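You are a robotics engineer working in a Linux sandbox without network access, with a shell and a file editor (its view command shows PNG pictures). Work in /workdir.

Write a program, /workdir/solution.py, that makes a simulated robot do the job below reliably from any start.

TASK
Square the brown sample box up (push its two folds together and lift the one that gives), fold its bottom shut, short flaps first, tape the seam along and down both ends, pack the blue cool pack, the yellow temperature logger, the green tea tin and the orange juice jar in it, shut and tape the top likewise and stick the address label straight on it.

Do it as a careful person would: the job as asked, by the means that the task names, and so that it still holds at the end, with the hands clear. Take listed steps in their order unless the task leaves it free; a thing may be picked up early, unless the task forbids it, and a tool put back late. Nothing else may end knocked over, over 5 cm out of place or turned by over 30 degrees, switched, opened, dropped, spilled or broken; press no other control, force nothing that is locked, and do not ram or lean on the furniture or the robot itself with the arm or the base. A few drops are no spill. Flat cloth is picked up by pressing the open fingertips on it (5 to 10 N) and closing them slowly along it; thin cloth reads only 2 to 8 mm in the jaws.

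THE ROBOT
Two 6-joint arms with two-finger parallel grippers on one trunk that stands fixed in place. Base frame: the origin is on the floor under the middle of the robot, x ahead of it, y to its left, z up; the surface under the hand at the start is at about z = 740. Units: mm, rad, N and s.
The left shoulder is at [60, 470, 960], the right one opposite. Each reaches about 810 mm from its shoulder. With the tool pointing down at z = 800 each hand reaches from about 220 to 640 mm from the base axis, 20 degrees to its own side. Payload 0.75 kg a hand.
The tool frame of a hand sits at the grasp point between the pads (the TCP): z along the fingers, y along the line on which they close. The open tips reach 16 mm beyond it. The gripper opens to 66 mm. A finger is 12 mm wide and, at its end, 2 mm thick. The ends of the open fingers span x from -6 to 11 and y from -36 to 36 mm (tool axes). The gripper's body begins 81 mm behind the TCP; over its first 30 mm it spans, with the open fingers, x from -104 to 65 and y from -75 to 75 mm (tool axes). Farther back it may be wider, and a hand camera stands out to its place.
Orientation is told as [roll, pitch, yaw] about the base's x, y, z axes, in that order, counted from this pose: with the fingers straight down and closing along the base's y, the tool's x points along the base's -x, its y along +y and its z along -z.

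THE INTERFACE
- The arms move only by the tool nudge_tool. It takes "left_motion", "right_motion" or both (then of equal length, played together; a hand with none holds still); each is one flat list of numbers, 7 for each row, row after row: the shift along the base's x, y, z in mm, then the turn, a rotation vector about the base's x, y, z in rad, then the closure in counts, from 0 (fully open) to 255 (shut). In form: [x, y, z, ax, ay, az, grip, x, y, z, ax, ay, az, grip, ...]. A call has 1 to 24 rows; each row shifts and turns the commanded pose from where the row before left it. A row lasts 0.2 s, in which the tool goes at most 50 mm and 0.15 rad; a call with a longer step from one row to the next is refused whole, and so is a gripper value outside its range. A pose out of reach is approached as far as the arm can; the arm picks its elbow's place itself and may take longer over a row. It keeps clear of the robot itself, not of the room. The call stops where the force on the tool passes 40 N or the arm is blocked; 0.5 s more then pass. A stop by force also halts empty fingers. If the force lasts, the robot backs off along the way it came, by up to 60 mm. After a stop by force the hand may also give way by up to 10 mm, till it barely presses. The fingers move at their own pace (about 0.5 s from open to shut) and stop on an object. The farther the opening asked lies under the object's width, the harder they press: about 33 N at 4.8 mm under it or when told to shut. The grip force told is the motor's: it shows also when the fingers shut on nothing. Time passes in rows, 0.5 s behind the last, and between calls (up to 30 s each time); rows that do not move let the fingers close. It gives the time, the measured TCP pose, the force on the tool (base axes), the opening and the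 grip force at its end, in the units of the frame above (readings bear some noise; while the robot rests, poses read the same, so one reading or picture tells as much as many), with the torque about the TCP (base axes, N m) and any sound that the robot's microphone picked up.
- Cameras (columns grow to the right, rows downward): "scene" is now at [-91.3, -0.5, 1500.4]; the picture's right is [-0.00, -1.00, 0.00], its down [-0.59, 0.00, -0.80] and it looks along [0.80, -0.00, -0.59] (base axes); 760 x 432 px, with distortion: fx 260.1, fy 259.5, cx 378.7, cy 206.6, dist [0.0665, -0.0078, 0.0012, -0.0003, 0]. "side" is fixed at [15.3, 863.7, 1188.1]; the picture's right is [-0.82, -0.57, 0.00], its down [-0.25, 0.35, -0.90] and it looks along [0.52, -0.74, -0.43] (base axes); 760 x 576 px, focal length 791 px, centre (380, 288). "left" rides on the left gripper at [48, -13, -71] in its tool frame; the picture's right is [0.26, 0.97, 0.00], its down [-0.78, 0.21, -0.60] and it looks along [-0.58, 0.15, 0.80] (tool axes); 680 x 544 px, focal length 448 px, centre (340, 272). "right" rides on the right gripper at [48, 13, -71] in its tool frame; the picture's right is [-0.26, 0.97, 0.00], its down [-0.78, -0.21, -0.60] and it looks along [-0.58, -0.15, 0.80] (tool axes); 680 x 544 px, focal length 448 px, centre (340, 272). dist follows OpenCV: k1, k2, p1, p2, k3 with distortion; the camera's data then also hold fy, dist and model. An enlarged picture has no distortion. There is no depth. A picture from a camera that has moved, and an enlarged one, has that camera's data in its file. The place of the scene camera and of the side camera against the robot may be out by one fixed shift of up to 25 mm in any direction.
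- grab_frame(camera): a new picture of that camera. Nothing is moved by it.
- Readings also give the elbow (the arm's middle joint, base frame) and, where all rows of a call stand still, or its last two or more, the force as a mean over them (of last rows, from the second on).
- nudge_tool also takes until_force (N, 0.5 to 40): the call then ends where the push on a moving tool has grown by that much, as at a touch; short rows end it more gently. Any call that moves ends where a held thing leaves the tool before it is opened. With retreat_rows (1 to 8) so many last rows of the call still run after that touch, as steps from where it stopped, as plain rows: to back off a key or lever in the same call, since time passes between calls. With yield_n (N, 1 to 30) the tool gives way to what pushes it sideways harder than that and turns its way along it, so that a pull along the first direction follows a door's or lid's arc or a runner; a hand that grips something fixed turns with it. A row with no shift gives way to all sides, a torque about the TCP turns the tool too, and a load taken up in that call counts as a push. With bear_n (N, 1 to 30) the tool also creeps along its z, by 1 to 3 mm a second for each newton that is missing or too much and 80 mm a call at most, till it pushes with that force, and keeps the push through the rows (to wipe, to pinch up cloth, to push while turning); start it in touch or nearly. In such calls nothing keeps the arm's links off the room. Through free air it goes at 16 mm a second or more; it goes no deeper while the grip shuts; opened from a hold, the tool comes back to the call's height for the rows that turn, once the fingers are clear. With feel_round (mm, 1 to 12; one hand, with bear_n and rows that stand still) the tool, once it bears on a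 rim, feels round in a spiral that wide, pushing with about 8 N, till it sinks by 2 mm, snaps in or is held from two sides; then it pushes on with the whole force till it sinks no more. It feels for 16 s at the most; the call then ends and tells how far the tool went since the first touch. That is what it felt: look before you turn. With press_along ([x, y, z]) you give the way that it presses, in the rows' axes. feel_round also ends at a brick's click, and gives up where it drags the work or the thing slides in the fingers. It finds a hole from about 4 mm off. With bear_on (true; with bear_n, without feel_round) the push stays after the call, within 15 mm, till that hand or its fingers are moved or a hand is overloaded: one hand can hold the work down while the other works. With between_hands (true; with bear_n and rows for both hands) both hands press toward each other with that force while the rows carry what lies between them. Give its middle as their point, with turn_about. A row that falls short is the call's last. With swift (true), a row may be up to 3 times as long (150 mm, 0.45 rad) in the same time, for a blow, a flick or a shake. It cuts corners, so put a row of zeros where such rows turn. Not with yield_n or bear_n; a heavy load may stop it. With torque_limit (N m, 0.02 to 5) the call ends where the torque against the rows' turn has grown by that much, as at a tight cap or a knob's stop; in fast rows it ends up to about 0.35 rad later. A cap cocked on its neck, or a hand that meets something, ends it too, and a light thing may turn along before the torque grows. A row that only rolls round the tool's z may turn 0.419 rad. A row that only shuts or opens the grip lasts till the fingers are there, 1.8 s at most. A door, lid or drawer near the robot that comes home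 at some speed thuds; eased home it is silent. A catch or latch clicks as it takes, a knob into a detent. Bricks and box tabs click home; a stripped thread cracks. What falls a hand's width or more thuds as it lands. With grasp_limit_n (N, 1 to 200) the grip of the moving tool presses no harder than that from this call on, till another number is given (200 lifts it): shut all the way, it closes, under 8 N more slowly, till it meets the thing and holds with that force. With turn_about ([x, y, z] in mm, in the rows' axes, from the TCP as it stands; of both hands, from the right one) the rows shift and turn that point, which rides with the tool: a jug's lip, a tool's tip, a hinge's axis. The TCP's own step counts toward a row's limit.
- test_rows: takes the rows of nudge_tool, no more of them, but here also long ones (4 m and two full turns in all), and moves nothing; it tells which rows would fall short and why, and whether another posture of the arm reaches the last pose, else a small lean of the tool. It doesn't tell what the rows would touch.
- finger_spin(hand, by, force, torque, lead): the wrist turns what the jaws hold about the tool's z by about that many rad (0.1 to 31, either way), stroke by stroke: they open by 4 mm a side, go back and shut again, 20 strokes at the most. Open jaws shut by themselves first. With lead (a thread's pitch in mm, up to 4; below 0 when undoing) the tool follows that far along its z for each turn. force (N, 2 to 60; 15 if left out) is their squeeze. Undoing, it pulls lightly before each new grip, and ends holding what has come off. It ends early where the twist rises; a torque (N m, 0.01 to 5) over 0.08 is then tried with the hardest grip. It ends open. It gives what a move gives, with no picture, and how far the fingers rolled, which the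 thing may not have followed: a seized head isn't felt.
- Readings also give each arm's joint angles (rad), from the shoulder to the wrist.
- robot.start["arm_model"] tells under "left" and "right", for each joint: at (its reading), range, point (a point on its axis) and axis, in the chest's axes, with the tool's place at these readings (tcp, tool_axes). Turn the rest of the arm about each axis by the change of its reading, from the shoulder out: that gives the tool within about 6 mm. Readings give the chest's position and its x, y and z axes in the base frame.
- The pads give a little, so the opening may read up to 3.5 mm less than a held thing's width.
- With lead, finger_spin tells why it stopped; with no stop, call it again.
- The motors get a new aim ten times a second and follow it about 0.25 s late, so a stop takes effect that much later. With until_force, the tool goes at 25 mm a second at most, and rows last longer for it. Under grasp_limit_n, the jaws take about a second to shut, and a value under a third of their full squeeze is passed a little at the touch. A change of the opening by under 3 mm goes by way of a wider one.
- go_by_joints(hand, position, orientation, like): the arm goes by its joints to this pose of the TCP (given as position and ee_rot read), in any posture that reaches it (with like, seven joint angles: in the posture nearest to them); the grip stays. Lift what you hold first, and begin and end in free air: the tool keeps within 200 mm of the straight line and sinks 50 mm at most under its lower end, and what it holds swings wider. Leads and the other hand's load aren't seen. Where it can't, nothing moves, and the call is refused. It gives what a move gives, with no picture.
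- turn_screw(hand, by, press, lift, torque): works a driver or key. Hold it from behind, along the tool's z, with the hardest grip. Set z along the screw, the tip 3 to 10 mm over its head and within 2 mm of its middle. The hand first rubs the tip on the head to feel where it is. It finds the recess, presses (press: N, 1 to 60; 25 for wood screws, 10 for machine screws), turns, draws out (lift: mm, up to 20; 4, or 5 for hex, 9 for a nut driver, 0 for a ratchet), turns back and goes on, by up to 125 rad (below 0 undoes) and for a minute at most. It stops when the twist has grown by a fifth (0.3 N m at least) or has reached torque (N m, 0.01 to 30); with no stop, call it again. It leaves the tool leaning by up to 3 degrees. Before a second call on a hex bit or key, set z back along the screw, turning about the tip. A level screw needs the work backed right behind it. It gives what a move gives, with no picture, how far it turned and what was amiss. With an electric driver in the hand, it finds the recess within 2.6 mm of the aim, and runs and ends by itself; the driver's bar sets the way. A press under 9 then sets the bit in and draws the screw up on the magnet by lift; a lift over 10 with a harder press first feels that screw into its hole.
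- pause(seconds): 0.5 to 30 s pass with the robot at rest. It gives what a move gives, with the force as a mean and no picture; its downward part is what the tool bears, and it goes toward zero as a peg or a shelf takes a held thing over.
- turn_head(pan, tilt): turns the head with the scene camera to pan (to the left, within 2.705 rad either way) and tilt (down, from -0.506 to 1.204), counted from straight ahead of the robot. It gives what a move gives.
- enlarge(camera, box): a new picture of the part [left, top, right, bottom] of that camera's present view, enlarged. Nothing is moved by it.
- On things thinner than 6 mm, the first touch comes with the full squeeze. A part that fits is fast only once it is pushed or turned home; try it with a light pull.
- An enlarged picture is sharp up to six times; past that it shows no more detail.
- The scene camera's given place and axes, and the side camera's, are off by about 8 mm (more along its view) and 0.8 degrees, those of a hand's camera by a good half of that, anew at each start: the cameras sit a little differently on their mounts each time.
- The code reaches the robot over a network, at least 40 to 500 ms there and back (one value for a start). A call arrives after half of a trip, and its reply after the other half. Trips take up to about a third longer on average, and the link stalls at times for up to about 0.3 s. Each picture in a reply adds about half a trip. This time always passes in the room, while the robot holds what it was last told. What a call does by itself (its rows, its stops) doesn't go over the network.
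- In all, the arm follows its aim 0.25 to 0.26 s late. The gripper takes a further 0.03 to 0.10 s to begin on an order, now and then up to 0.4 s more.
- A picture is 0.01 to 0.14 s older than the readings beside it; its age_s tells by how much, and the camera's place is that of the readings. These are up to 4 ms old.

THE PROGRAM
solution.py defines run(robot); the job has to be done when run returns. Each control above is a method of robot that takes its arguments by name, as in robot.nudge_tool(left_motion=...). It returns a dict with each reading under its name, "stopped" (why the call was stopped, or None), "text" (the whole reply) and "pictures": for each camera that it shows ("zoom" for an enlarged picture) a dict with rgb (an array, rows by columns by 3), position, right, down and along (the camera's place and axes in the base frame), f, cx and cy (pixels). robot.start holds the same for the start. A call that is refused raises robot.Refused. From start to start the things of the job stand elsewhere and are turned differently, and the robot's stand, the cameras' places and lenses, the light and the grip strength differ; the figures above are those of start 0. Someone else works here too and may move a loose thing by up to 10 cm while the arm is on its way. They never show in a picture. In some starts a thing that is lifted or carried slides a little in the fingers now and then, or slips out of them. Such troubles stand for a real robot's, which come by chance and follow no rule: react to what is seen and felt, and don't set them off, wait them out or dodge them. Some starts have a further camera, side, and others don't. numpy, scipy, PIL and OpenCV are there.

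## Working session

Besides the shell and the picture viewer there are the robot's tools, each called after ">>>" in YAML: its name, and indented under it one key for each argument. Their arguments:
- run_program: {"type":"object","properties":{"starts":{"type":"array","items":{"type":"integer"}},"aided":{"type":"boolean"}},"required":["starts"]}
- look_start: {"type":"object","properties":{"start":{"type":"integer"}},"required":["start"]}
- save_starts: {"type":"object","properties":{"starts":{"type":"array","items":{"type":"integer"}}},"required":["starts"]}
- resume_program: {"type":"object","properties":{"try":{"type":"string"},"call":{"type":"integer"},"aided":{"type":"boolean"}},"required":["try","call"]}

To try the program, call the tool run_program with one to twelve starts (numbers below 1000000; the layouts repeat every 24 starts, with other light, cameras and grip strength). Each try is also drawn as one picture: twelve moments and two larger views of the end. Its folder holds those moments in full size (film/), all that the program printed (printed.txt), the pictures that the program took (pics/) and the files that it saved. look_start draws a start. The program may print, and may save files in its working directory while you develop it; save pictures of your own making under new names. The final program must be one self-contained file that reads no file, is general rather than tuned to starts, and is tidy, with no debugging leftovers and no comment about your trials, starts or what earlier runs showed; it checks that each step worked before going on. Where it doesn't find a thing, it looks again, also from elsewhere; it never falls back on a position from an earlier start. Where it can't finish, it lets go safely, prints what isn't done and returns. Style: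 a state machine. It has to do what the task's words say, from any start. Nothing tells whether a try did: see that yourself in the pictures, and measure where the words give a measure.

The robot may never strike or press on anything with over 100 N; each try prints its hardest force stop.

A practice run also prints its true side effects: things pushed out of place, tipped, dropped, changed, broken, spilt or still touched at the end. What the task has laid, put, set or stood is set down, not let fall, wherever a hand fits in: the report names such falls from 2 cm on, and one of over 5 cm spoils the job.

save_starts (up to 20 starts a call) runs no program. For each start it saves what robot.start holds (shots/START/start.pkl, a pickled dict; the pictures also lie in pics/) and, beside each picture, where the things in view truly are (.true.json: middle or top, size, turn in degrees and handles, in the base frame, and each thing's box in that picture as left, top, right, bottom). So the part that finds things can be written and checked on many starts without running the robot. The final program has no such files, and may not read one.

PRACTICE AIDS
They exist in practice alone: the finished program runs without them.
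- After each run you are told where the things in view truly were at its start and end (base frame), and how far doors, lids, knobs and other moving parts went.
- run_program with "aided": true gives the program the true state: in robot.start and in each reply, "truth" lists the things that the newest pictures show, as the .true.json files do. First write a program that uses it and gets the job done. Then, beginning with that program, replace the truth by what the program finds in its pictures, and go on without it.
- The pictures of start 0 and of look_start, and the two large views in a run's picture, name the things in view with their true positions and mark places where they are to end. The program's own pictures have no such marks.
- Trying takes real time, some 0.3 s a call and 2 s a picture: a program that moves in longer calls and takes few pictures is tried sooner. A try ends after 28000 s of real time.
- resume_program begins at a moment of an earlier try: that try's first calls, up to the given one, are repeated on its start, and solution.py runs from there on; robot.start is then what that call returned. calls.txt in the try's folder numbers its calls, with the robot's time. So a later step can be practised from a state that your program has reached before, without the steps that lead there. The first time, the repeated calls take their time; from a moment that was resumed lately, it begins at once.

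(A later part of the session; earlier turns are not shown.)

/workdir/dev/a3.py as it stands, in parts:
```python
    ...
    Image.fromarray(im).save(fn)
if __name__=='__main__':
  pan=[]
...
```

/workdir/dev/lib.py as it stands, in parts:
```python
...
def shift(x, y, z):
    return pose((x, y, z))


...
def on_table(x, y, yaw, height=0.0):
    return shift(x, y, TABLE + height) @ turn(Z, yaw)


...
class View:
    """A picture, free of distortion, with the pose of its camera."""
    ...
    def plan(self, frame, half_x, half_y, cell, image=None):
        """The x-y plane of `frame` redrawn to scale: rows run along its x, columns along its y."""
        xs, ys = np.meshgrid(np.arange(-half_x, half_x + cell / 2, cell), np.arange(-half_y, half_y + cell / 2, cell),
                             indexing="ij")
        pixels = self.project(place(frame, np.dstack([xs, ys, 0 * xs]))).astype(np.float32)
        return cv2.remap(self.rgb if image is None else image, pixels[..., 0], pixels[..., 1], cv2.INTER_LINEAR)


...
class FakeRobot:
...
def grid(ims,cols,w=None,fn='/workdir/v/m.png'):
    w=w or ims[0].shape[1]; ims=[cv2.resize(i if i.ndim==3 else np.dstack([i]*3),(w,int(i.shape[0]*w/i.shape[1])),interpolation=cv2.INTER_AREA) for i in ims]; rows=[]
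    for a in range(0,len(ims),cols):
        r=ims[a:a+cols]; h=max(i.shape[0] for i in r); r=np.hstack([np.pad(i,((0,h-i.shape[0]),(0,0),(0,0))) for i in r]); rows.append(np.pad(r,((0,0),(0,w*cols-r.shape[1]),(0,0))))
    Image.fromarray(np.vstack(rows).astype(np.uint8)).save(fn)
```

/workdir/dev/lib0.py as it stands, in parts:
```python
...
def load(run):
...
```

```bash
cd /workdir; cat src/30_vision.py src/40_calibrate.py
```

```text
# ---------------------------------------------------------------- pictures

def camera_pose(picture):
    axes = np.column_stack([picture["right"], picture["down"], picture["along"]])
    return pose(picture["position"], Rotation.from_matrix(axes).as_matrix())


class View:
    """A picture, free of distortion, with the pose of its camera."""

    def __init__(self, picture):
        self.pose = camera_pose(picture)
        self.focal = vec(picture["f"], picture.get("fy", picture["f"]))
        self.centre = vec(picture["cx"], picture["cy"]) - 0.5
        self.rgb = np.ascontiguousarray(picture["rgb"], np.uint8)
        if picture.get("dist") is not None:
            lens = np.array([[self.focal[0], 0, self.centre[0]], [0, self.focal[1], self.centre[1]], [0, 0, 1]])
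            self.rgb = cv2.undistort(self.rgb, lens, np.array(picture["dist"], float))
        self.joints = self.told = None

    @property
    def eye(self):
        return self.pose[:3, 3]

    def pixels(self, seen):
        """Pixels of points given in the camera's axes."""
        return seen[..., :2] / np.maximum(seen[..., 2:], 1.0) * self.focal + self.centre

    def project(self, points):
        return self.pixels(place(inverse(self.pose), points))

    def rays(self, pixels):
        flat = (np.asarray(pixels, float) - self.centre) / self.focal
        return np.concatenate([flat, np.ones_like(flat[..., :1])], -1) @ self.pose[:3, :3].T

    def at_height(self, pixels, z):
        rays = self.rays(pixels)
        return self.eye + rays * (z - self.eye[2]) / rays[..., 2:]

    def plan(self, frame, half_x, half_y, cell, image=None):
        """The x-y plane of `frame` redrawn to scale: rows run along its x, columns along its y."""
        xs, ys = np.meshgrid(np.arange(-half_x, half_x + cell / 2, cell), np.arange(-half_y, half_y + cell / 2, cell),
                             indexing="ij")
        pixels = self.project(place(frame, np.dstack([xs, ys, 0 * xs]))).astype(np.float32)
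        return cv2.remap(self.rgb if image is None else image, pixels[..., 0], pixels[..., 1], cv2.INTER_LINEAR)


def sample(image, pixels, outside=0.0):
    return ndimage.map_coordinates(image, [pixels[..., 1], pixels[..., 0]], order=1, cval=outside, output=float)


def hsv(rgb):
    """Hue in degrees from -60 to 300, saturation and value from 0 to 1."""
    hue, saturation, value = cv2.split(cv2.cvtColor(rgb.astype(np.float32) / 255, cv2.COLOR_RGB2HSV))
    return (hue + 60) % 360 - 60, saturation, value


def warmth(rgb):
    """High on card, low on the table and on the fingers."""
    smooth = cv2.GaussianBlur(rgb.astype(np.float32), (0, 0), 0.8)
    return smooth[..., 0] - 0.6 * smooth[..., 2]


def card_mask(rgb):
    hue, saturation, value = hsv(cv2.GaussianBlur(rgb, (0, 0), 0.8))
    return (hue > 14) & (hue < 46) & (saturation > 0.28) & (saturation < 0.72) & (value > 0.3)


class Edges:
    """Points along straight edges; each edge is (start, end, direction toward its darker side)."""

    def __init__(self, edges, spacing):
        points, along, outward, index = [], [], [], []
        for i, (start, end, dark) in enumerate(edges):
            count = max(2, int(np.linalg.norm(np.subtract(end, start)) / spacing))
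            points.append(np.linspace(start, end, count))
            along += [unit(np.subtract(end, start))] * count
            outward += [dark] * count
            index += [i] * count
        self.points, self.along = np.vstack(points), np.array(along)
        self.outward, self.index = np.array(outward, float), np.array(index)

    def search(self, view, seen_from, image, reach, hidden=None, contrast=14.0):
        """Looks across the edges, placed in the camera's axes by `seen_from`, for the steepest fall of `image`."""
        pixels = view.pixels(place(seen_from, self.points))
        tangent = view.pixels(place(seen_from, self.points + self.along)) - pixels
        normal = tangent[:, ::-1] * (1, -1) / (np.linalg.norm(tangent, axis=1, keepdims=True) + 1e-9)
        outward = view.pixels(place(seen_from, self.points + self.outward)) - pixels
        normal *= np.sign((outward * normal).sum(1, keepdims=True))
        offsets = np.arange(-reach - 1, reach + 1.01, 0.5)
        lines = pixels[:, None] + normal[:, None] * offsets[:, None]
        values = sample(image, lines, np.nan)
        if hidden is not None:
            values[sample(hidden, lines) > 0] = np.nan
        fall = np.nan_to_num(values[:, :-4] - values[:, 4:])
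        peak = fall.max(1, keepdims=True)
        near = np.abs(np.arange(fall.shape[1]) - fall.argmax(1)[:, None]) < 4
        weight = np.maximum(fall - 0.6 * peak, 0) * near + 1e-9
        found = pixels + normal * ((weight * offsets[2:-2]).sum(1) / weight.sum(1))[:, None]
        good = peak[:, 0] > contrast
        return Match(view, self.points[good], found[good], normal[good])


class Match:
    """Model points, and the edges that were found for them in a picture."""

    def __init__(self, view, points, found, normal):
        self.view, self.points, self.found, self.normal = view, points, found, normal

    def misses(self, seen_from):
        return ((self.view.pixels(place(seen_from, self.points)) - self.found) * self.normal).sum(1)


def robust_fit(misses, start, spread, scale, prior=None, rounds=4):
    """Least squares that discounts misses beyond `scale` and holds the values within `spread` of `prior`."""
    values, spread = np.array(start, float), np.asarray(spread, float)
    prior = np.zeros(len(values)) if prior is None else prior
    for _ in range(rounds):
        miss = misses(values)
        slopes = np.column_stack([(misses(values + d) - miss) * 1e3 for d in np.diag(spread * 1e-3)])
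        change = np.zeros(len(values))
        for _ in range(4):
            weight = 1 / (scale ** 2 + (miss + slopes @ change) ** 2)
            change = -np.linalg.solve(slopes.T @ (slopes * weight[:, None]) + np.eye(len(values)) * 9,
                                      slopes.T @ (miss * weight) + (values - prior) / spread * 9)
        values += change * spread
    return values
# ---------------------------------------------------------------- calibration on the flat box

LENGTH, WIDTH, HEIGHT, FLAP, CARD = 240.0, 170.0, 101.0, 86.8, 3.2
HALF_FLAT = (LENGTH + WIDTH) / 2
HALF_TUBE = HEIGHT / 2 + FLAP


def flat_box_edges(slots):
    """The outline of the flat box; its frame lies on the table under its middle, y along it."""
    edges = [((-48, HALF_FLAT, 7.5), (48, HALF_FLAT, 7.5), Y), ((-48, -HALF_FLAT, 13.5), (48, -HALF_FLAT, 13.5), -Y)]
    slot = HALF_FLAT - WIDTH
    for s in (1, -1):
        edges += [((s * HALF_TUBE, slot - 5, 13.5), (s * HALF_TUBE, 5 - HALF_FLAT, 13.5), s * X),
                  ((s * HALF_TUBE, slot + 5, 3.2), (s * HALF_TUBE, HALF_FLAT - 6, 3.2), s * X),
                  ((s * 54, 3 - HALF_FLAT, 13.5), (s * 135, 3 - HALF_FLAT, 13.5), -Y),
                  ((s * 54, HALF_FLAT - 3, 7.5), (s * 131, HALF_FLAT - 3, 7.5), Y)]
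        if slots:
            edges += [((s * 54, slot + 3 * k, 13.5), (s * 131, slot + 3 * k, 13.5), -k * Y) for k in (1, -1)]
    return Edges(edges, 4.0)


def fingertip_edges(width):
    edges = []
    for s in (1, -1):
        y = s * (width / 2 - 0.1)
        edges += [((0.5, y, 16), (7.5, y, 16), Z), ((9.6, y, 14), (20.1, y, -14), -s * Y)]
    return Edges(edges, 0.7)


def finger_mask(arm, view, margin):
    """Where the fingers are in a picture of their own hand's camera."""
    mask = np.zeros(view.rgb.shape[:2], np.uint8)
    for s in (1, -1):
        corners = [(x, s * (arm.width / 2 + y), z) for xs, ys, z in (((-1.5, 9), (0, 2), 16), ((-12, 32), (0, 22), -45))
                   for x in xs for y in ys]
        outline = cv2.convexHull(np.int32(view.pixels(place(inverse(arm.mount), corners))))
        cv2.fillConvexPoly(mask, outline, 1)
    return cv2.dilate(mask, np.ones((2 * margin + 1,) * 2, np.uint8))


def table_view(rig):
    return rig.head_view([(x, y, TABLE) for x in (230, 800) for y in (-680, 680)])


def spot_flat_box(view):
    """The flat box as the best-filled rectangle of card; gives its frame, or None."""
    cell, middle = 4.0, vec(450, 0)
    card = card_mask(view.plan(on_table(*middle, 0, 11), 440, 700, cell)).astype(np.float32)
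    xs, ys = np.meshgrid(*[np.arange(-68, 69) * cell] * 2, indexing="ij")
    best = (0.0, None)
    for yaw in range(-60, 61, 3):
        beyond = np.maximum(np.abs(xs * cos(yaw) + ys * sin(yaw)) - HALF_TUBE,
                            np.abs(ys * cos(yaw) - xs * sin(yaw)) - HALF_FLAT)
        shape = (beyond < 0) - 2.0 * ((beyond >= 0) & (beyond < 16))
        score = cv2.filter2D(card, -1, shape / (beyond < 0).sum(), borderType=cv2.BORDER_CONSTANT)
        if score.max() > best[0]:
            at = middle + vec(*np.unravel_index(score.argmax(), score.shape)) * cell - (440, 700)
            best = (score.max(), on_table(*at, yaw))
    return best[1] if best[0] > 0.65 else None


def match_flat_box(view, seen_from, reaches, hidden=None):
    """Fits the flat box in one picture; gives the edges found, or None if they do not agree."""
    image, centre, change = warmth(view.rgb), pose(seen_from[:3, 3]), np.zeros(6)

    def moved(values):
        return centre @ twist(values) @ inverse(centre) @ seen_from

    for reach in reaches:
        match = flat_box_edges(reach < 12).search(view, moved(change), image, reach, hidden)
        change = robust_fit(lambda v: match.misses(moved(v)), change, [40] * 3 + [5] * 3, max(reach / 5, 0.5), rounds=2)
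    close = np.abs(match.misses(moved(change))) < 1.0
    return match if close.sum() > 130 and close.mean() > 0.6 else None


def calibration_poses(arm, flat, count):
    """Hand poses, as unlike one another as may be, from which its camera sees the flat box."""
    candidates = []
    for roll, pitch, yaw, distance in itertools.product((-10, 15, 35, 55), (-25, 0, 30), range(-120, 101, 40), (310, 400)):
        T = turn(X, -arm.sign * roll) @ turn(Y, pitch) @ turn(Z, -arm.sign * yaw) @ DOWN
        camera = T @ arm.mount
        T[:3, 3] = flat[:3, 3] - distance * camera[:3, 2] - camera[:3, 3]
        wrist, q = place(T, -HAND * Z), arm.joints_for(T)
        if (camera[2, 2] < -0.62 and T[2, 3] > 890 and 280 < T[0, 3] < 560 and 270 < wrist[0] < 560
                and arm.room(T) > 0.2 and q[4] > 0.45):
            candidates.append((q, T))
    if len(candidates) < count:
        raise Trouble("the box lies too far from the %s arm" % arm.side)
    joints = np.array([q for q, _ in candidates]) * (2, 1.5, 1, 1.5, 1.5, 0.7)
    chosen = [int(np.abs(joints - np.median(joints, axis=0)).sum(1).argmin())]
    while len(chosen) < count:
        chosen.append(int(np.linalg.norm(joints[:, None] - joints[chosen], axis=2).min(1).argmax()))
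    return [candidates[i][1] for i in sorted(chosen, key=lambda i: joints[i, 5])]


def rest_pose(arm):
    return shift(300, arm.sign * 490, 1070) @ DOWN


def calibrate(rig, flat):
    """Finds how the arms' readings and the cameras are off; gives the flat box's true frame."""
    corners = place(flat, [(x, y, 0) for x in (-190, 190) for y in (-260, 260)])
    head = rig.head_view(corners)
    shots = []
    for arm, other in ((rig.right, rig.left), (rig.left, rig.right)):
        for T in calibration_poses(arm, flat, 9):
            rig.swing({arm: T})
            shots.append((arm, rig.hand_view(arm)))
        rig.swing({arm: rest_pose(arm)})
    after = rig.head_view(corners)
    if (card_mask(head.rgb) & ~card_mask(after.rgb)).sum() > 0.025 * card_mask(head.rgb).sum():
        raise Trouble("the box was moved while I measured it")
    return adjust(rig, flat, head, shots)


def adjust(rig, flat, head, shots):
    """One fit of the box's place, the head camera and both arms to all the pictures."""
    arm_spread = [1, 0.6, 0.6, 2.5, 2.5, 4] + [5, 5, 3, 0.4, 0.4] + [7, 7, 7, 0.5, 0.5, 0.5]
    spread = [40, 40, 5] + [8, 8, 12, 0.8, 0.8, 0.8] + arm_spread * 2
    values = np.zeros(len(spread))

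    def seen_from(v):
        box = flat @ shift(v[0], v[1], 0) @ turn(Z, v[2])
        rig.head_error = head.told @ twist(v[3:9]) @ inverse(head.told)
        rig.left.set_errors(v[9:26])
        rig.right.set_errors(v[26:43])
        cameras = [rig.head_error @ head.told] + [arm.corrected(view.told, view.joints) @ arm.mount for arm, view in shots]
        return [inverse(camera) @ box for camera in cameras] + [inverse(arm.mount) for arm in rig.arms]

    def misses(v):
        return np.concatenate([match.misses(T) for match, T in zip(matches, seen_from(v)) if match])

    for reaches, margin, tip_reach in (((60, 40, 20, 10, 5, 3), 0, 0), ((20, 10, 5, 3), 25, 30), ((4, 2), 12, 6)):
        guesses = seen_from(values)
        matches = [match_flat_box(head, guesses[0], [r for r in reaches if r < 30])]
        matches += [match_flat_box(view, T, reaches, finger_mask(arm, view, margin) if margin else dark_parts(shots, arm))
                    for (arm, view), T in zip(shots, guesses[1:])]
        found = [sum(bool(match) and owner is arm for match, (owner, _) in zip(matches[1:], shots)) for arm in rig.arms]
        if not matches[0] or min(found) < 4:
            raise Trouble("I cannot make out the flat box's outline")
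        for arm in rig.arms:
            views = [view for owner, view in shots if owner is arm]
            typical = np.mean([warmth(view.rgb) for view in views], axis=0)
            matches.append(tip_reach and fingertip_edges(arm.width).search(views[0], inverse(arm.mount), typical, tip_reach))
        for scale in (20, 5, 1) if reaches[0] > 10 else (1,):
            values = robust_fit(misses, values, spread, scale, rounds=2)
    if np.median(np.abs(misses(values))) > 1.5:
        raise Trouble("the pictures of the flat box do not agree")
    return flat @ shift(values[0], values[1], 0) @ turn(Z, values[2])


def dark_parts(shots, arm):
    """What never shows card in a hand's pictures: its own fingers."""
    card = np.any([card_mask(view.rgb) for owner, view in shots if owner is arm], axis=0)
    return ndimage.binary_dilation(~card, iterations=5).astype(np.uint8)
```

```bash
cd /workdir; cat dev/tail.py dev/cal.py dev/e4.py b dev/off.py dry.py mont.py
```

```text
# ---- development only
import pickle, os, time, traceback
np.set_printoptions(precision=1, suppress=True, linewidth=200)
LOG=[]; TRUTH={}; DRY=False
_call=Rig.call
def _logged(self,name,**k):
    r=_call(self,name,**k); self.n=getattr(self,'n',0)+1; self.t=r.get('time_s',getattr(self,'t',0))
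    if r['pictures']: TRUTH.clear()
    TRUTH.update({t['name'].replace('brown sample box ',''):t for t in r.get('truth',[])})
    LOG.append((self.n,name,k,{a:b for a,b in r.items() if a!='pictures'},{c:{a:b for a,b in p.items() if a!='rgb'} for c,p in r['pictures'].items()}))
    extra=[l for l in r['text'].split('\n') if not l.startswith(('left_','right_','time','chest','head','right joints','left joints','taken')) and 'cx and cy' not in l]
    if extra: print('  !',self.n,extra)
    return r
Rig.call=_logged
def keep(view,tag):
    os.makedirs('views',exist_ok=True); d=dict(view.__dict__); cv2.imwrite(f'views/{tag}.png',d.pop('rgb')[...,::-1]); d['truth']=dict(TRUTH); pickle.dump(d,open(f'views/{tag}.pkl','wb'))
_hv,_hd=Rig.hand_view,Rig.head_view
def _armstate(s): return {a.side:dict(now=a.now,joints=a.joints,width=a.width,mount=a.mount) for a in s.arms}
def _a(s,arm,*a,**k): v=_hv(s,arm,*a,**k); v.arms=_armstate(s); keep(v,f'{s.n:04d}_{arm.side}'); return v
def _b(s,*a,**k): v=_hd(s,*a,**k); v.arms=_armstate(s); keep(v,f'{s.n:04d}_head'); return v
Rig.hand_view,Rig.head_view=_a,_b
def side(rig,at,r=230,tag='side'):
    w=View(rig.sidepic); px=w.project([np.add(at,d) for d in np.r_[np.eye(3),-np.eye(3)]*r]); c=px.mean(0); h=np.ptp(px,axis=0).max()/2*vec(1.15,.87); h=np.minimum(h,(380,288)); c=np.clip(c,h,vec(760,576)-h)
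    v=View(rig.call('enlarge',camera='side',box=[int(x) for x in (*(c-h),*(c+h))])['pictures']['zoom']); keep(v,f'{rig.n:04d}_{tag}'); return v
def look(rig,at,r=230): return rig.head_view([np.add(at,d) for d in np.r_[np.eye(3),-np.eye(3)]*r])
def tr(tag=''):
    s=' '.join(f"{''.join(w[0] for w in n.split())}={t['now']:.0f}" for n,t in sorted(TRUTH.items()) if 'now' in t)
    for n in ('brown sample box','red tape gun'):
        if n in TRUTH: t=TRUTH[n]; s+=f" | {n[-3:]} {[int(x) for x in t['centre']]} yaw {t['yaw']:.0f} tilt {t['tilt']}"
    print('  truth',tag,s)
def show(rig,arm,tag=''):
    e=step(arm.goal,arm.now); print(rig.n,tag,arm.side[0],arm.now[:3,3],'err',e[:3],np.degrees(e[3:]),'F',arm.force,'w',arm.width)
def mark(rig,tag,**state):
    """checkpoint: resume_program at call rig.n finds this by the robot's time"""
    rig.call('pause',seconds=0.5)
    d=dict(rig={k:v for k,v in rig.__dict__.items() if k not in('robot','left','right','arms')},arms=[a.__dict__ for a in rig.arms],state=state,tag=tag)
    pickle.dump(d,open('/workdir/cache/%.1f_%.0f_%.0f.pkl'%(rig.t,rig.left.told[0,3],rig.right.told[0,3]),'wb')); print('MARK',tag,'call',rig.n,'t',rig.t)
def restore(robot):
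    import glob
    s=robot.start
    if s['time_s']==0:
        rig=Rig(robot); rig.sidepic=s['pictures'].get('side'); TRUTH.update({t['name'].replace('brown sample box ',''):t for t in s.get('truth',[])}); return rig,{},None
    key=lambda f:(np.abs(np.array([float(x) for x in os.path.basename(f)[:-4].split('_')])-[s['time_s'],s['left_position'][0],s['right_position'][0]])@[10,1,1]//4,-os.path.getmtime(f))
    f=min(glob.glob('/workdir/cache/*_*_*.pkl'),key=key); d=pickle.load(open(f,'rb')); print('restored',d['tag'],key(f)[0])
    rig=Rig.__new__(Rig); rig.__dict__.update(d['rig']); rig.robot=robot; rig.arms=tuple(Arm.__new__(Arm) for _ in 'lr'); rig.left,rig.right=rig.arms
    for a,x in zip(rig.arms,d['arms']): a.__dict__.update(x)
    return rig,d['state'],d['tag']
def run(robot):
    rig,state,tag=restore(robot); t=time.time()
    try: main(rig,state,tag)
    except Exception: print(traceback.format_exc()[-700:])
    finally:
        pickle.dump(LOG,open('log.pkl','wb')); print('real %.0f cpu %.0f'%(time.time()-t,time.process_time()))
def do_cal(rig):
    rig.swing({a:rest_pose(a) for a in rig.arms}); rig.face_table()
    flat=spot_flat_box(table_view(rig))
    flat=calibrate(rig,flat); t=TRUTH['left wall']
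    print('box err',place(flat,(0,120,0))[:2]-t['centre'][:2],round(heading(flat[:,0])-90-TRUTH['inside']['yaw'],1))
    table_view(rig)
    S=dict(flat=flat,truth=dict(TRUTH)); mark(rig,'cal',**S); return S
def tips(F,at,along,closing): return F@aim(at,along,closing)@pose(-TIP)
def main(rig,S,tag):
    if not tag: S=do_cal(rig)
    for a in rig.arms: print(np.degrees(a.offsets),a.mount[:3,3]-a.told_mount[:3,3],place(a.stand,a.shoulder)-a.shoulder)
    F=S['flat']; L,R=rig.arms
    lp=lambda y,z,el:tips(F,(0,y,z),(0,-cos(el),-sin(el)),X)
    rp=lambda y,z,el:tips(F,(0,y,z),(0,cos(el),-sin(el)),-X)
    rig.swing({L:lp(218,150,75),R:rp(-218,150,70)})
    rig.move({L:lp(216,25,75),R:rp(-216,25,70)},free=True); rig.settle(L,R)
    rig.move({L:lp(216,2,75),R:rp(-216,3,70)},speed=40); show(rig,L); show(rig,R)
    rig.move({L:lp(208,2,75),R:rp(-203,3,70)},speed=30); show(rig,L); show(rig,R)
    side(rig,F[:3,3]+60*Z); tr()
    def at(th):
        s=-np.interp(th,[20,80],[0,60]); r=np.interp(th,[2,30,70],[168,164,150]); d=np.interp(th,[2,30,70],[6,14,5])
        return lp(208+s,np.interp(th,[20,80],[2,7]),np.interp(th,[20,80],[75,44])),rp(-35+s-r*cos(th)-d*sin(th),3+r*sin(th)-d*cos(th),np.interp(th,[10,90],[70,30]))
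    def go(a,b):
        P=[at(t) for t in np.linspace(a,b,int(abs(b-a)/3)+1)[1:]]; rig.move({L:[p[0] for p in P],R:[p[1] for p in P]},speed=50)
        side(rig,F[:3,3]+60*Z); tr(b)
    go(2,20); go(20,55); go(55,90); go(90,100); show(rig,L); show(rig,R); mark(rig,'sq',**S)
    go(100,80); go(80,60)
    rig.move({L:shift(0,30,100)@L.goal,R:shift(0,-100,0)@R.goal}); side(rig,F[:3,3]+60*Z); tr('free')
    rig.call('pause',seconds=10); side(rig,F[:3,3]+60*Z); tr('10s')
#!/bin/bash
# b [experiment.py] : build solution.py (final form without argument) and dev/lib.py
cd /workdir
python3 - "$@" <<'P'
import sys,glob
src='\n\n\n'.join(open(f).read().strip('\n') for f in sorted(glob.glob('src/*.py')))+'\n'
open('dev/lib.py','w').write(src+open('dev/off.py').read())
if len(sys.argv)>1: src+=open('dev/tail.py').read()+''.join(open(f).read() for f in sys.argv[1:])
compile(src,'solution.py','exec'); open('solution.py','w').write(src)
P
# ---- offline helpers
import pickle,glob,os,sys,json
from PIL import Image
np.set_printoptions(precision=1, suppress=True, linewidth=200)
def loadview(f):
    f=f[:-4]; v=View.__new__(View); v.__dict__.update(pickle.load(open(f+'.pkl','rb'))); v.rgb=np.array(Image.open(f+'.png').convert('RGB')); v.file=f; return v
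def views(run,pat='*'): return [loadview(f) for f in sorted(glob.glob(f'/workdir/runs/{run}/views/{pat}.png'))]
class FakeRobot:
    def __init__(s,i=3): s.start=pickle.load(open(f'/workdir/shots/{i}/start.pkl','rb'))
def grid(ims,cols,w=None,fn='/workdir/v/m.png'):
    w=w or ims[0].shape[1]; ims=[cv2.resize(i if i.ndim==3 else np.dstack([i]*3),(w,int(i.shape[0]*w/i.shape[1])),interpolation=cv2.INTER_AREA) for i in ims]; rows=[]
    for a in range(0,len(ims),cols):
        r=ims[a:a+cols]; h=max(i.shape[0] for i in r); r=np.hstack([np.pad(i,((0,h-i.shape[0]),(0,0),(0,0))) for i in r]); rows.append(np.pad(r,((0,0),(0,w*cols-r.shape[1]),(0,0))))
    Image.fromarray(np.vstack(rows).astype(np.uint8)).save(fn)
#!/usr/bin/env python3
"""dry.py START [checkpoint-tag]: runs solution.py (dev build) on a purely kinematic stand-in, to catch slips and reach problems."""
import sys,os,pickle,glob,json,runpy,numpy as np
from scipy.spatial.transform import Rotation
os.makedirs('/tmp/dry',exist_ok=True); os.chdir('/tmp/dry')
G={}; exec(compile(open('/workdir/solution.py').read(),'/workdir/solution.py','exec'),G)
st=int(sys.argv[1]); tag=sys.argv[2] if len(sys.argv)>2 else None
class Fake:
    class Refused(Exception): pass
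    def __init__(s):
        s.start=pickle.load(open(f'/workdir/shots/{st%24}/start.pkl','rb')); s.r=dict(s.start); s.A={h:G['Arm'](h,s.start) for h in('left','right')}; s.c={h:a.command for h,a in s.A.items()}
        s.truth=[t for f in glob.glob(f'/workdir/shots/{st%24}/pics/*.true.json') for t in json.load(open(f))['things']]; s.start['truth']=s.truth
    def rep(s,p={}): return dict(s.r,pictures=p,text='time',stopped=None,truth=s.truth)
    def nudge_tool(s,**k):
        for h,a in s.A.items():
            if h+'_motion' not in k: continue
            rows=np.reshape(k[h+'_motion'],(-1,7)); assert len(rows)<=24; n=len(rows); q0=a.ideal_joints(s.c[h])
            for w in rows:
                assert np.linalg.norm(w[:3])<=50 and np.linalg.norm(w[3:6])<=.15
                s.c[h]=G['stepped'](s.c[h],w[:6]); q=a.ideal_joints(s.c[h])
                if abs(q-q0).max()>.45: print('JUMP',h,q0,q)
                q0=q; q=q+a.sag(q); a.joints=np.clip(a.joints,q-G['DEAD_BAND'],q+G['DEAD_BAND'])
            T=a.ideal_pose(a.joints); s.r[h+'_position']=list(T[:3,3]); s.r[h+'_ee_rot']=list(Rotation.from_matrix((T@G['DOWN'])[:3,:3]).as_euler('xyz')); s.r[h+'_joint angles']=list(np.insert(a.joints,2,0)); s.r[h+'_grip_width']=66*(1-w[6]/255)
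        s.r['time_s']+=n*.2+.8; return s.rep()
    def grab_frame(s,camera): return s.rep({camera:s.start['pictures'][camera]})
    def enlarge(s,camera,box): return s.rep({'zoom':s.start['pictures'][camera]})
    def __getattr__(s,n): return lambda **k:s.rep()
r=Fake(); G['keep']=lambda*a:0; G['mark']=lambda rig,tag,**k:print('mark',tag,rig.n,round(rig.t)); G['tr']=lambda*a:0
if os.environ.get('Q','1')=='1': G['show']=lambda*a:0
rig,S,_=G['restore'](r); rig.n=0; rig.t=0
T=G['TRUTH']; flat=G['on_table'](*T['left wall']['centre'][:2],T['inside']['yaw']+90)@G['shift'](0,-120,0)
G['calibrate']=lambda *a:flat; G['spot_flat_box']=lambda *a:flat
if tag:
    for f in sorted(glob.glob('/workdir/cache/*_*_*.pkl'),key=os.path.getmtime,reverse=True):
        d=pickle.load(open(f,'rb'))
        if d['tag']==tag: break
    else: sys.exit('no such checkpoint')
    S=d['state']; rig.__dict__.update(d['rig'])
    for a,x in zip(rig.arms,d['arms']): a.__dict__.update(x); a.bias[:]=0; a.restart(); r.c[a.side]=a.command; r.A[a.side].joints=a.joints
    r.nudge_tool(left_motion=[0]*7,right_motion=[0]*7)
G['DRY']=True
G['main'](rig,S,tag); print('dry ok',rig.n,'calls',round(rig.t),'s')
#!/usr/bin/env python3
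"""mont.py out cols width files... : montage"""
import sys
from PIL import Image, ImageDraw
out,cols,w=sys.argv[1],int(sys.argv[2]),int(sys.argv[3])
ims=[]
for f in sys.argv[4:]:
    im=Image.open(f).convert('RGB'); im=im.resize((w,int(im.height*w/im.width)),Image.LANCZOS)
    ImageDraw.Draw(im).text((3,3),f.split('/')[-1],fill=(255,255,0)); ims.append(im)
rows=[ims[i:i+cols] for i in range(0,len(ims),cols)]
H=sum(max(i.height for i in r) for r in rows)
W=Image.new('RGB',(w*cols,H));y=0
for r in rows:
    for j,i in enumerate(r): W.paste(i,(j*w,y))
    y+=max(i.height for i in r)
W.save(out)
```

>>> run_program:
  starts: [3]
  aided: true

```text
start 3: the program ran to its end; ended at 103 s after 60 calls; force stops 1, the hardest at 40 N; side effects: parcel juice is still touched; picture: runs/009_start3/film.png
truly, at the start (base frame, mm): brown sample box middle [415.0, 170.0, 742.0], turned -90.0 degrees; blue cool pack middle [585.0, 454.0, 752.0], turned 176.0 degrees; brown sample box inside top [370.0, 170.0, 828.0], turned -90.0 degrees; yellow temperature logger middle [416.0, 466.0, 750.0], turned -163.0 degrees; green tea tin middle [301.0, 328.0, 760.0], turned 100.0 degrees; orange juice jar middle [407.0, 358.0, 770.0], turned 14.0 degrees; address label middle [410.0, -390.0, 815.0], turned -90.0 degrees; brown sample box back bottom flap middle [321.0, 0.0, 752.0], turned to 0.0 degrees (shut 90.0, open 0.0); brown sample box back wall middle [415.0, 0.0, 752.0], turned to 178.0 degrees (shut 90.0, open 0.0); brown sample box back top flap middle [509.0, 0.0, 752.0], turned to 0.0 degrees (shut 90.0, open 0.0); brown sample box front bottom flap middle [321.0, 170.0, 742.0], turned to 0.0 degrees (shut 90.0, open 0.0); brown sample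 box left bottom flap middle [325.0, 205.0, 749.0], turned to 0.0 degrees (shut 90.0, open 0.0); brown sample box left wall middle [415.0, 205.0, 749.0], turned to 2.0 degrees (shut 90.0, open 0.0); red tape gun middle [424.0, -233.0, 769.0], turned 5.0 degrees; brown sample box front top flap middle [509.0, 170.0, 742.0], turned to 0.0 degrees (shut 90.0, open 0.0); brown sample box left top flap middle [505.0, 205.0, 749.0], turned to 0.0 degrees (shut 90.0, open 0.0)
truly, at the end (base frame, mm): brown sample box middle [416.0, 153.0, 742.0], turned -89.0 degrees; blue cool pack middle [585.0, 454.0, 752.0], turned 176.0 degrees; brown sample box inside top [371.0, 153.0, 828.0], turned -89.0 degrees; yellow temperature logger middle [416.0, 466.0, 750.0], turned -163.0 degrees; green tea tin middle [301.0, 328.0, 760.0], turned 100.0 degrees; orange juice jar middle [421.0, 332.0, 770.0], turned 15.0 degrees; address label middle [410.0, -390.0, 815.0], turned -90.0 degrees; brown sample box left wall middle [415.0, 188.0, 749.0], turned to 2.0 degrees (shut 90.0, open 0.0); brown sample box left top flap middle [505.0, 190.0, 749.0], turned to 0.0 degrees (shut 90.0, open 0.0); brown sample box front top flap middle [509.0, 155.0, 742.0], turned to 0.0 degrees (shut 90.0, open 0.0); brown sample box left bottom flap middle [325.0, 187.0, 749.0], turned to 0.0 degrees (shut 90.0, open 0.0); brown sample box front bottom flap middle [322.0, 152.0, 742.0], turned to 0.0 degrees (shut 90.0, open 0.0); brown sample box back wall middle [418.0, -17.0, 752.0], turned to 178.0 degrees (shut 90.0, open 0.0); brown sample box right bottom flap middle [329.0, -53.0, 745.0], turned to -0.0 degrees (shut 90.0, open 0.0); brown sample box back bottom flap middle [324.0, -18.0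, 752.0], turned to 0.0 degrees (shut 90.0, open 0.0); brown sample box back top flap middle [512.0, -15.0, 752.0], turned to 0.0 degrees (shut 90.0, open 0.0)
truly, parts that move: brown sample box back bottom flap turns from 90 (shut) to 0 (open) degrees: 0 at the start, 0 to 0 on the way, 0 at the end; brown sample box back wall turns from 90 (shut) to 0 (open) degrees: 178 at the start, 178 to 178 on the way, 178 at the end; brown sample box back top flap turns from 90 (shut) to 0 (open) degrees: 0 at the start, 0 to 0 on the way, 0 at the end; brown sample box front bottom flap turns from 90 (shut) to 0 (open) degrees: 0 at the start, 0 to 0 on the way, 0 at the end; brown sample box left bottom flap turns from 90 (shut) to 0 (open) degrees: 0 at the start, 0 to 0 on the way, 0 at the end; brown sample box left wall turns from 90 (shut) to 0 (open) degrees: 2 at the start, 2 to 2 on the way, 2 at the end; brown sample box front top flap turns from 90 (shut) to 0 (open) degrees: 0 at the start, 0 to 0 on the way, 0 at the end; brown sample box left top flap turns from 90 (shut) to 0 (open) degrees: 0 at the start, 0 to 0 on the way, 0 at the end
box err [-3.5  3.8] 0.1
MARK cal call 46 t 80.2
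[ 0.4  0.1  0.2 -2.2  0.9  4.8] [-1.7 -3.  -5.7] [-1.1 -0.7  0.8]
[-0.4  0.1 -0.   1.6  0.   1.3] [  6.4  -2.9 -12.2] [-2.8  3.2  0.6]
53  l [410.3 306.3 760.4] err [-1.1  1.2  1.9] [0.  0.2 0.1] F [-4.5  2.4  3.2] w 66.0
53  r [ 412.9 -128.6  765.6] err [0.9 0.3 6.2] [ 0.3 -0.5  0.2] F [-2.3 -2.5  1.9] w 65.8
54  l [415.5 301.2 760.2] err [4.1 4.2 1.7] [ 0.4 -0.7  0.1] F [-4.3  5.4  2. ] w 66.0
54  r [ 415.4 -121.4  764.3] err [ 3.5 -5.5  4.9] [-0.1 -0.5  0.3] F [-6.4 -9.2  2.1] w 65.8
  truth  btf=0 bw=178 fbf=0 ftf=0 lbf=0 ltf=0 lw=2 rbf=-0 | box [415, 172, 742] yaw -90 tilt 0 | gun [424, -233, 769] yaw 5 tilt 0
  truth 20 bbf=0 btf=0 bw=178 ftf=0 lbf=0 ltf=0 lw=2 rbf=-0 | box [415, 169, 742] yaw -90 tilt 0 | gun [424, -233, 769] yaw 5 tilt 0
  truth 55 bbf=0 btf=0 bw=178 fbf=0 ftf=0 lbf=0 ltf=0 lw=2 rbf=-0 | box [416, 153, 742] yaw -89 tilt 0
  ! 60 ['stops so far: 1, the hardest at 40 N', 'stopped in row 7 (left hand): the force on the tool passed its limit at 40 N (the readings are from after the stop); the commanded pose is now the measured one']
9, in go
    P=[at(t) for t in np.linspace(a,b,int(abs(b-a)/3)+1)[1:]]; rig.move({L:[p[0] for p in P],R:[p[1] for p in P]},speed=50)
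                                                               ~~~~~~~~^^^^^^^^^^^^^^^^^^^^^^^^^^^^^^^^^^^^^^^^^^^^^^^^^^^^
  File "solution.py", line 302, in move
    self.play(tracks, free, **options)
    ~~~~~~~~~^^^^^^^^^^^^^^^^^^^^^^^^^
  File "solution.py", line 276, in play
    raise Trouble("the arm was stopped: %s" % (reply["stopped"] or "out of reach"))
<run_path>.Trouble: the arm was stopped: stopped in row 7 (left hand): the force on the tool passed its limit at 40 N (the readings are from after the stop); the commanded pose is now the measured one

real 94 cpu 10
```

View /workdir/start0/pics/000_side.png

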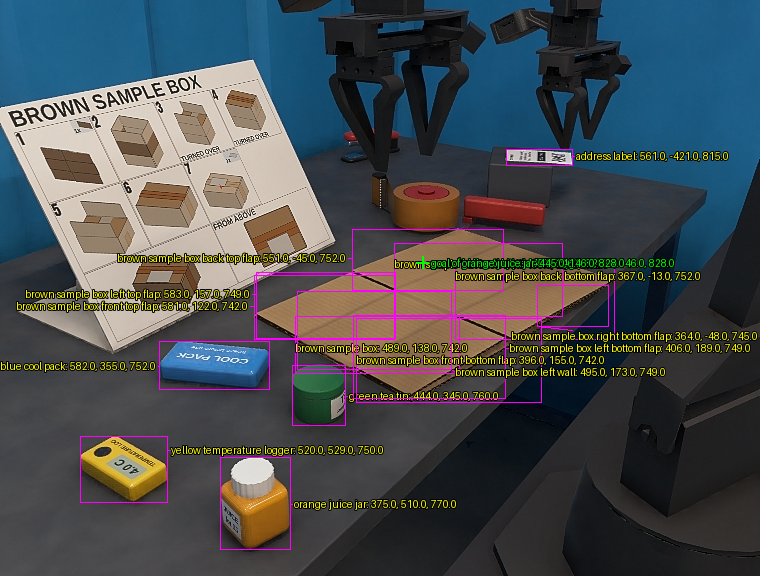

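```bash
cd /workdir; ls runs/009_start3/views | grep png | tail; python3 mont.py v/m.png 2 760 runs/009_start3/views/*_side.png runs/009_start3/film/$(ls runs/009_start3/film | tail -1); ls runs/009_start3/film
```

```text
0034_left.png
0036_left.png
0038_left.png
0040_left.png
0042_left.png
0044_head.png
0045_head.png
0055_side.png
0057_side.png
0059_side.png
00_0s.png
01_5s.png
02_13s.png
03_24s.png
04_38s.png
05_44s.png
06_56s.png
07_64s.png
08_79s.png
09_90s.png
10_97s.png
11_103s.png
```

View /workdir/v/m.png

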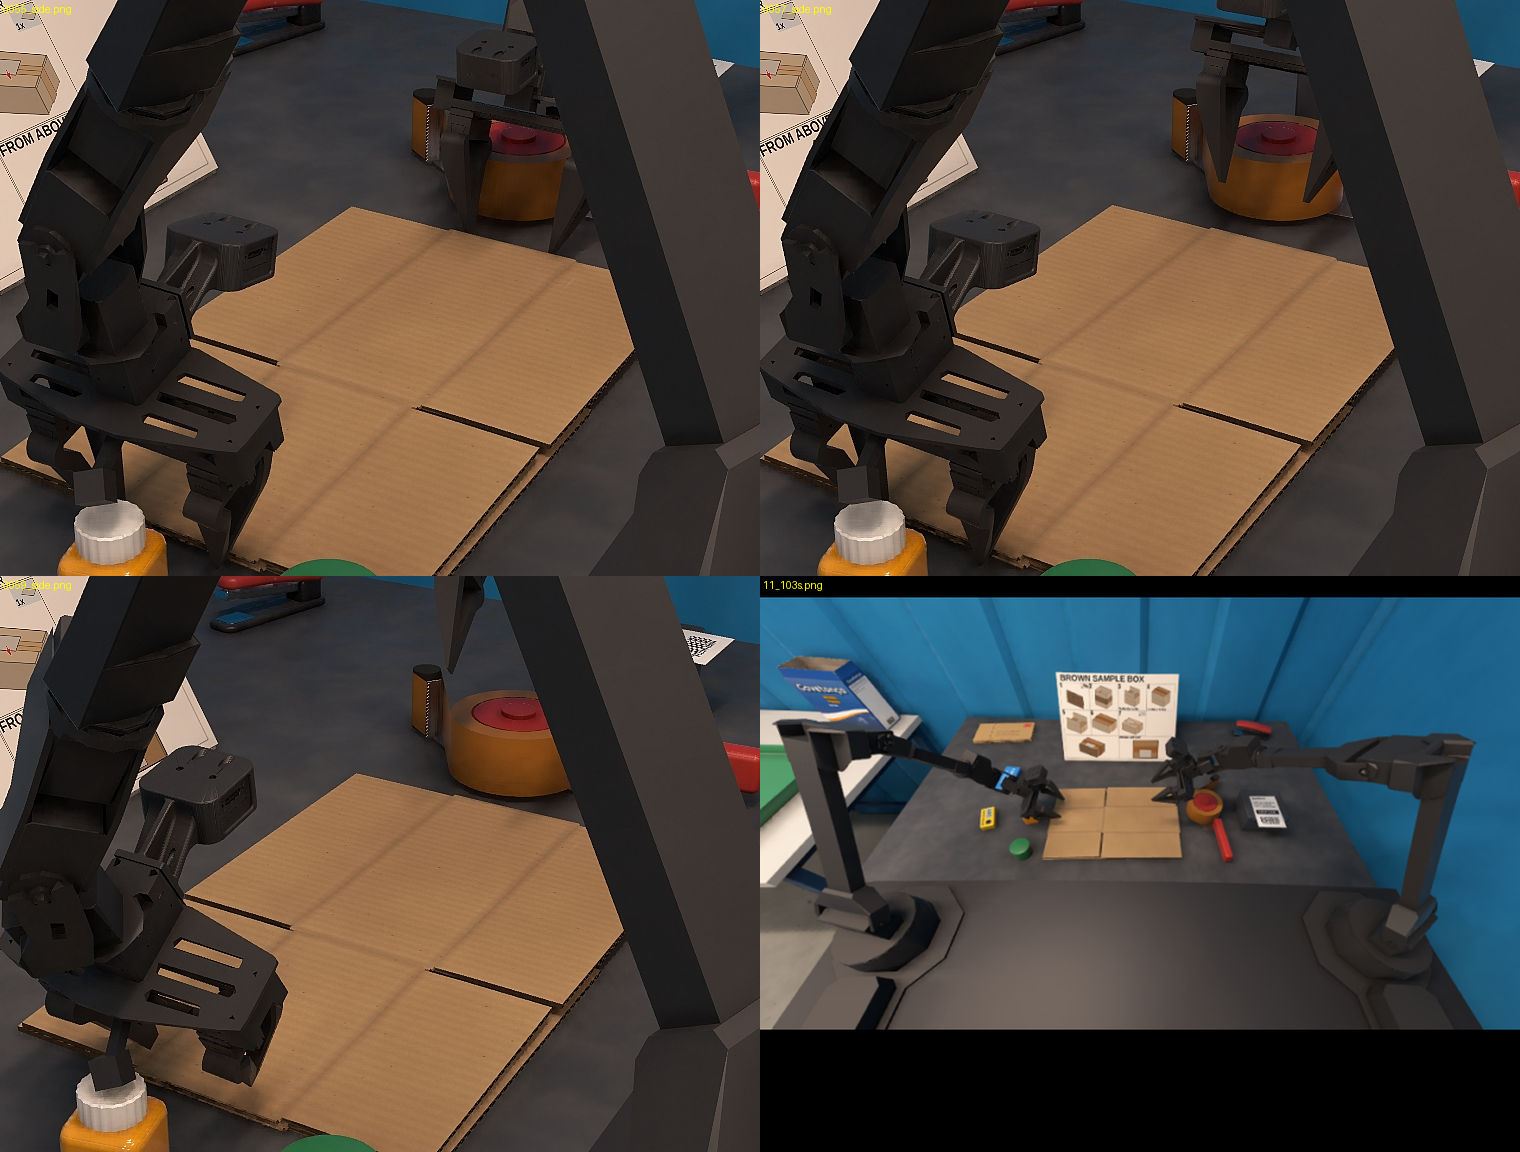

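```bash
cd /workdir; cat > dev/lay.py <<'E'
import sys; sys.path.insert(0,'dev')
from lib import *
def things(i):
    T={}
    for f in glob.glob(f'/workdir/shots/{i}/pics/*.true.json'):
        for t in json.load(open(f))['things']: T[t['name'].replace('brown sample box ','')]=t
    return T
def flat_of(T): return on_table(*T['left wall']['centre'][:2],T['inside']['yaw']+90)@shift(0,-120,0)
if __name__=='__main__':
    ims=[]
    for i in range(24):
        s=FakeRobot(i).start; v=View(s['pictures']['scene'])
        im=v.plan(on_table(520,0,0,5),380,720,3.6)[::-1,::-1].copy()
        P=lambda p:(int((720-p[1])/3.6),int((900-p[0])/3.6))
        cv2.drawMarker(im,P((400,0)),(255,255,255),0,8); cv2.putText(im,str(i),(3,14),0,.5,(255,255,0))
        ims.append(im)
    grid(ims,4)
E
python3 dev/lay.py
```

```text
(no output)
```

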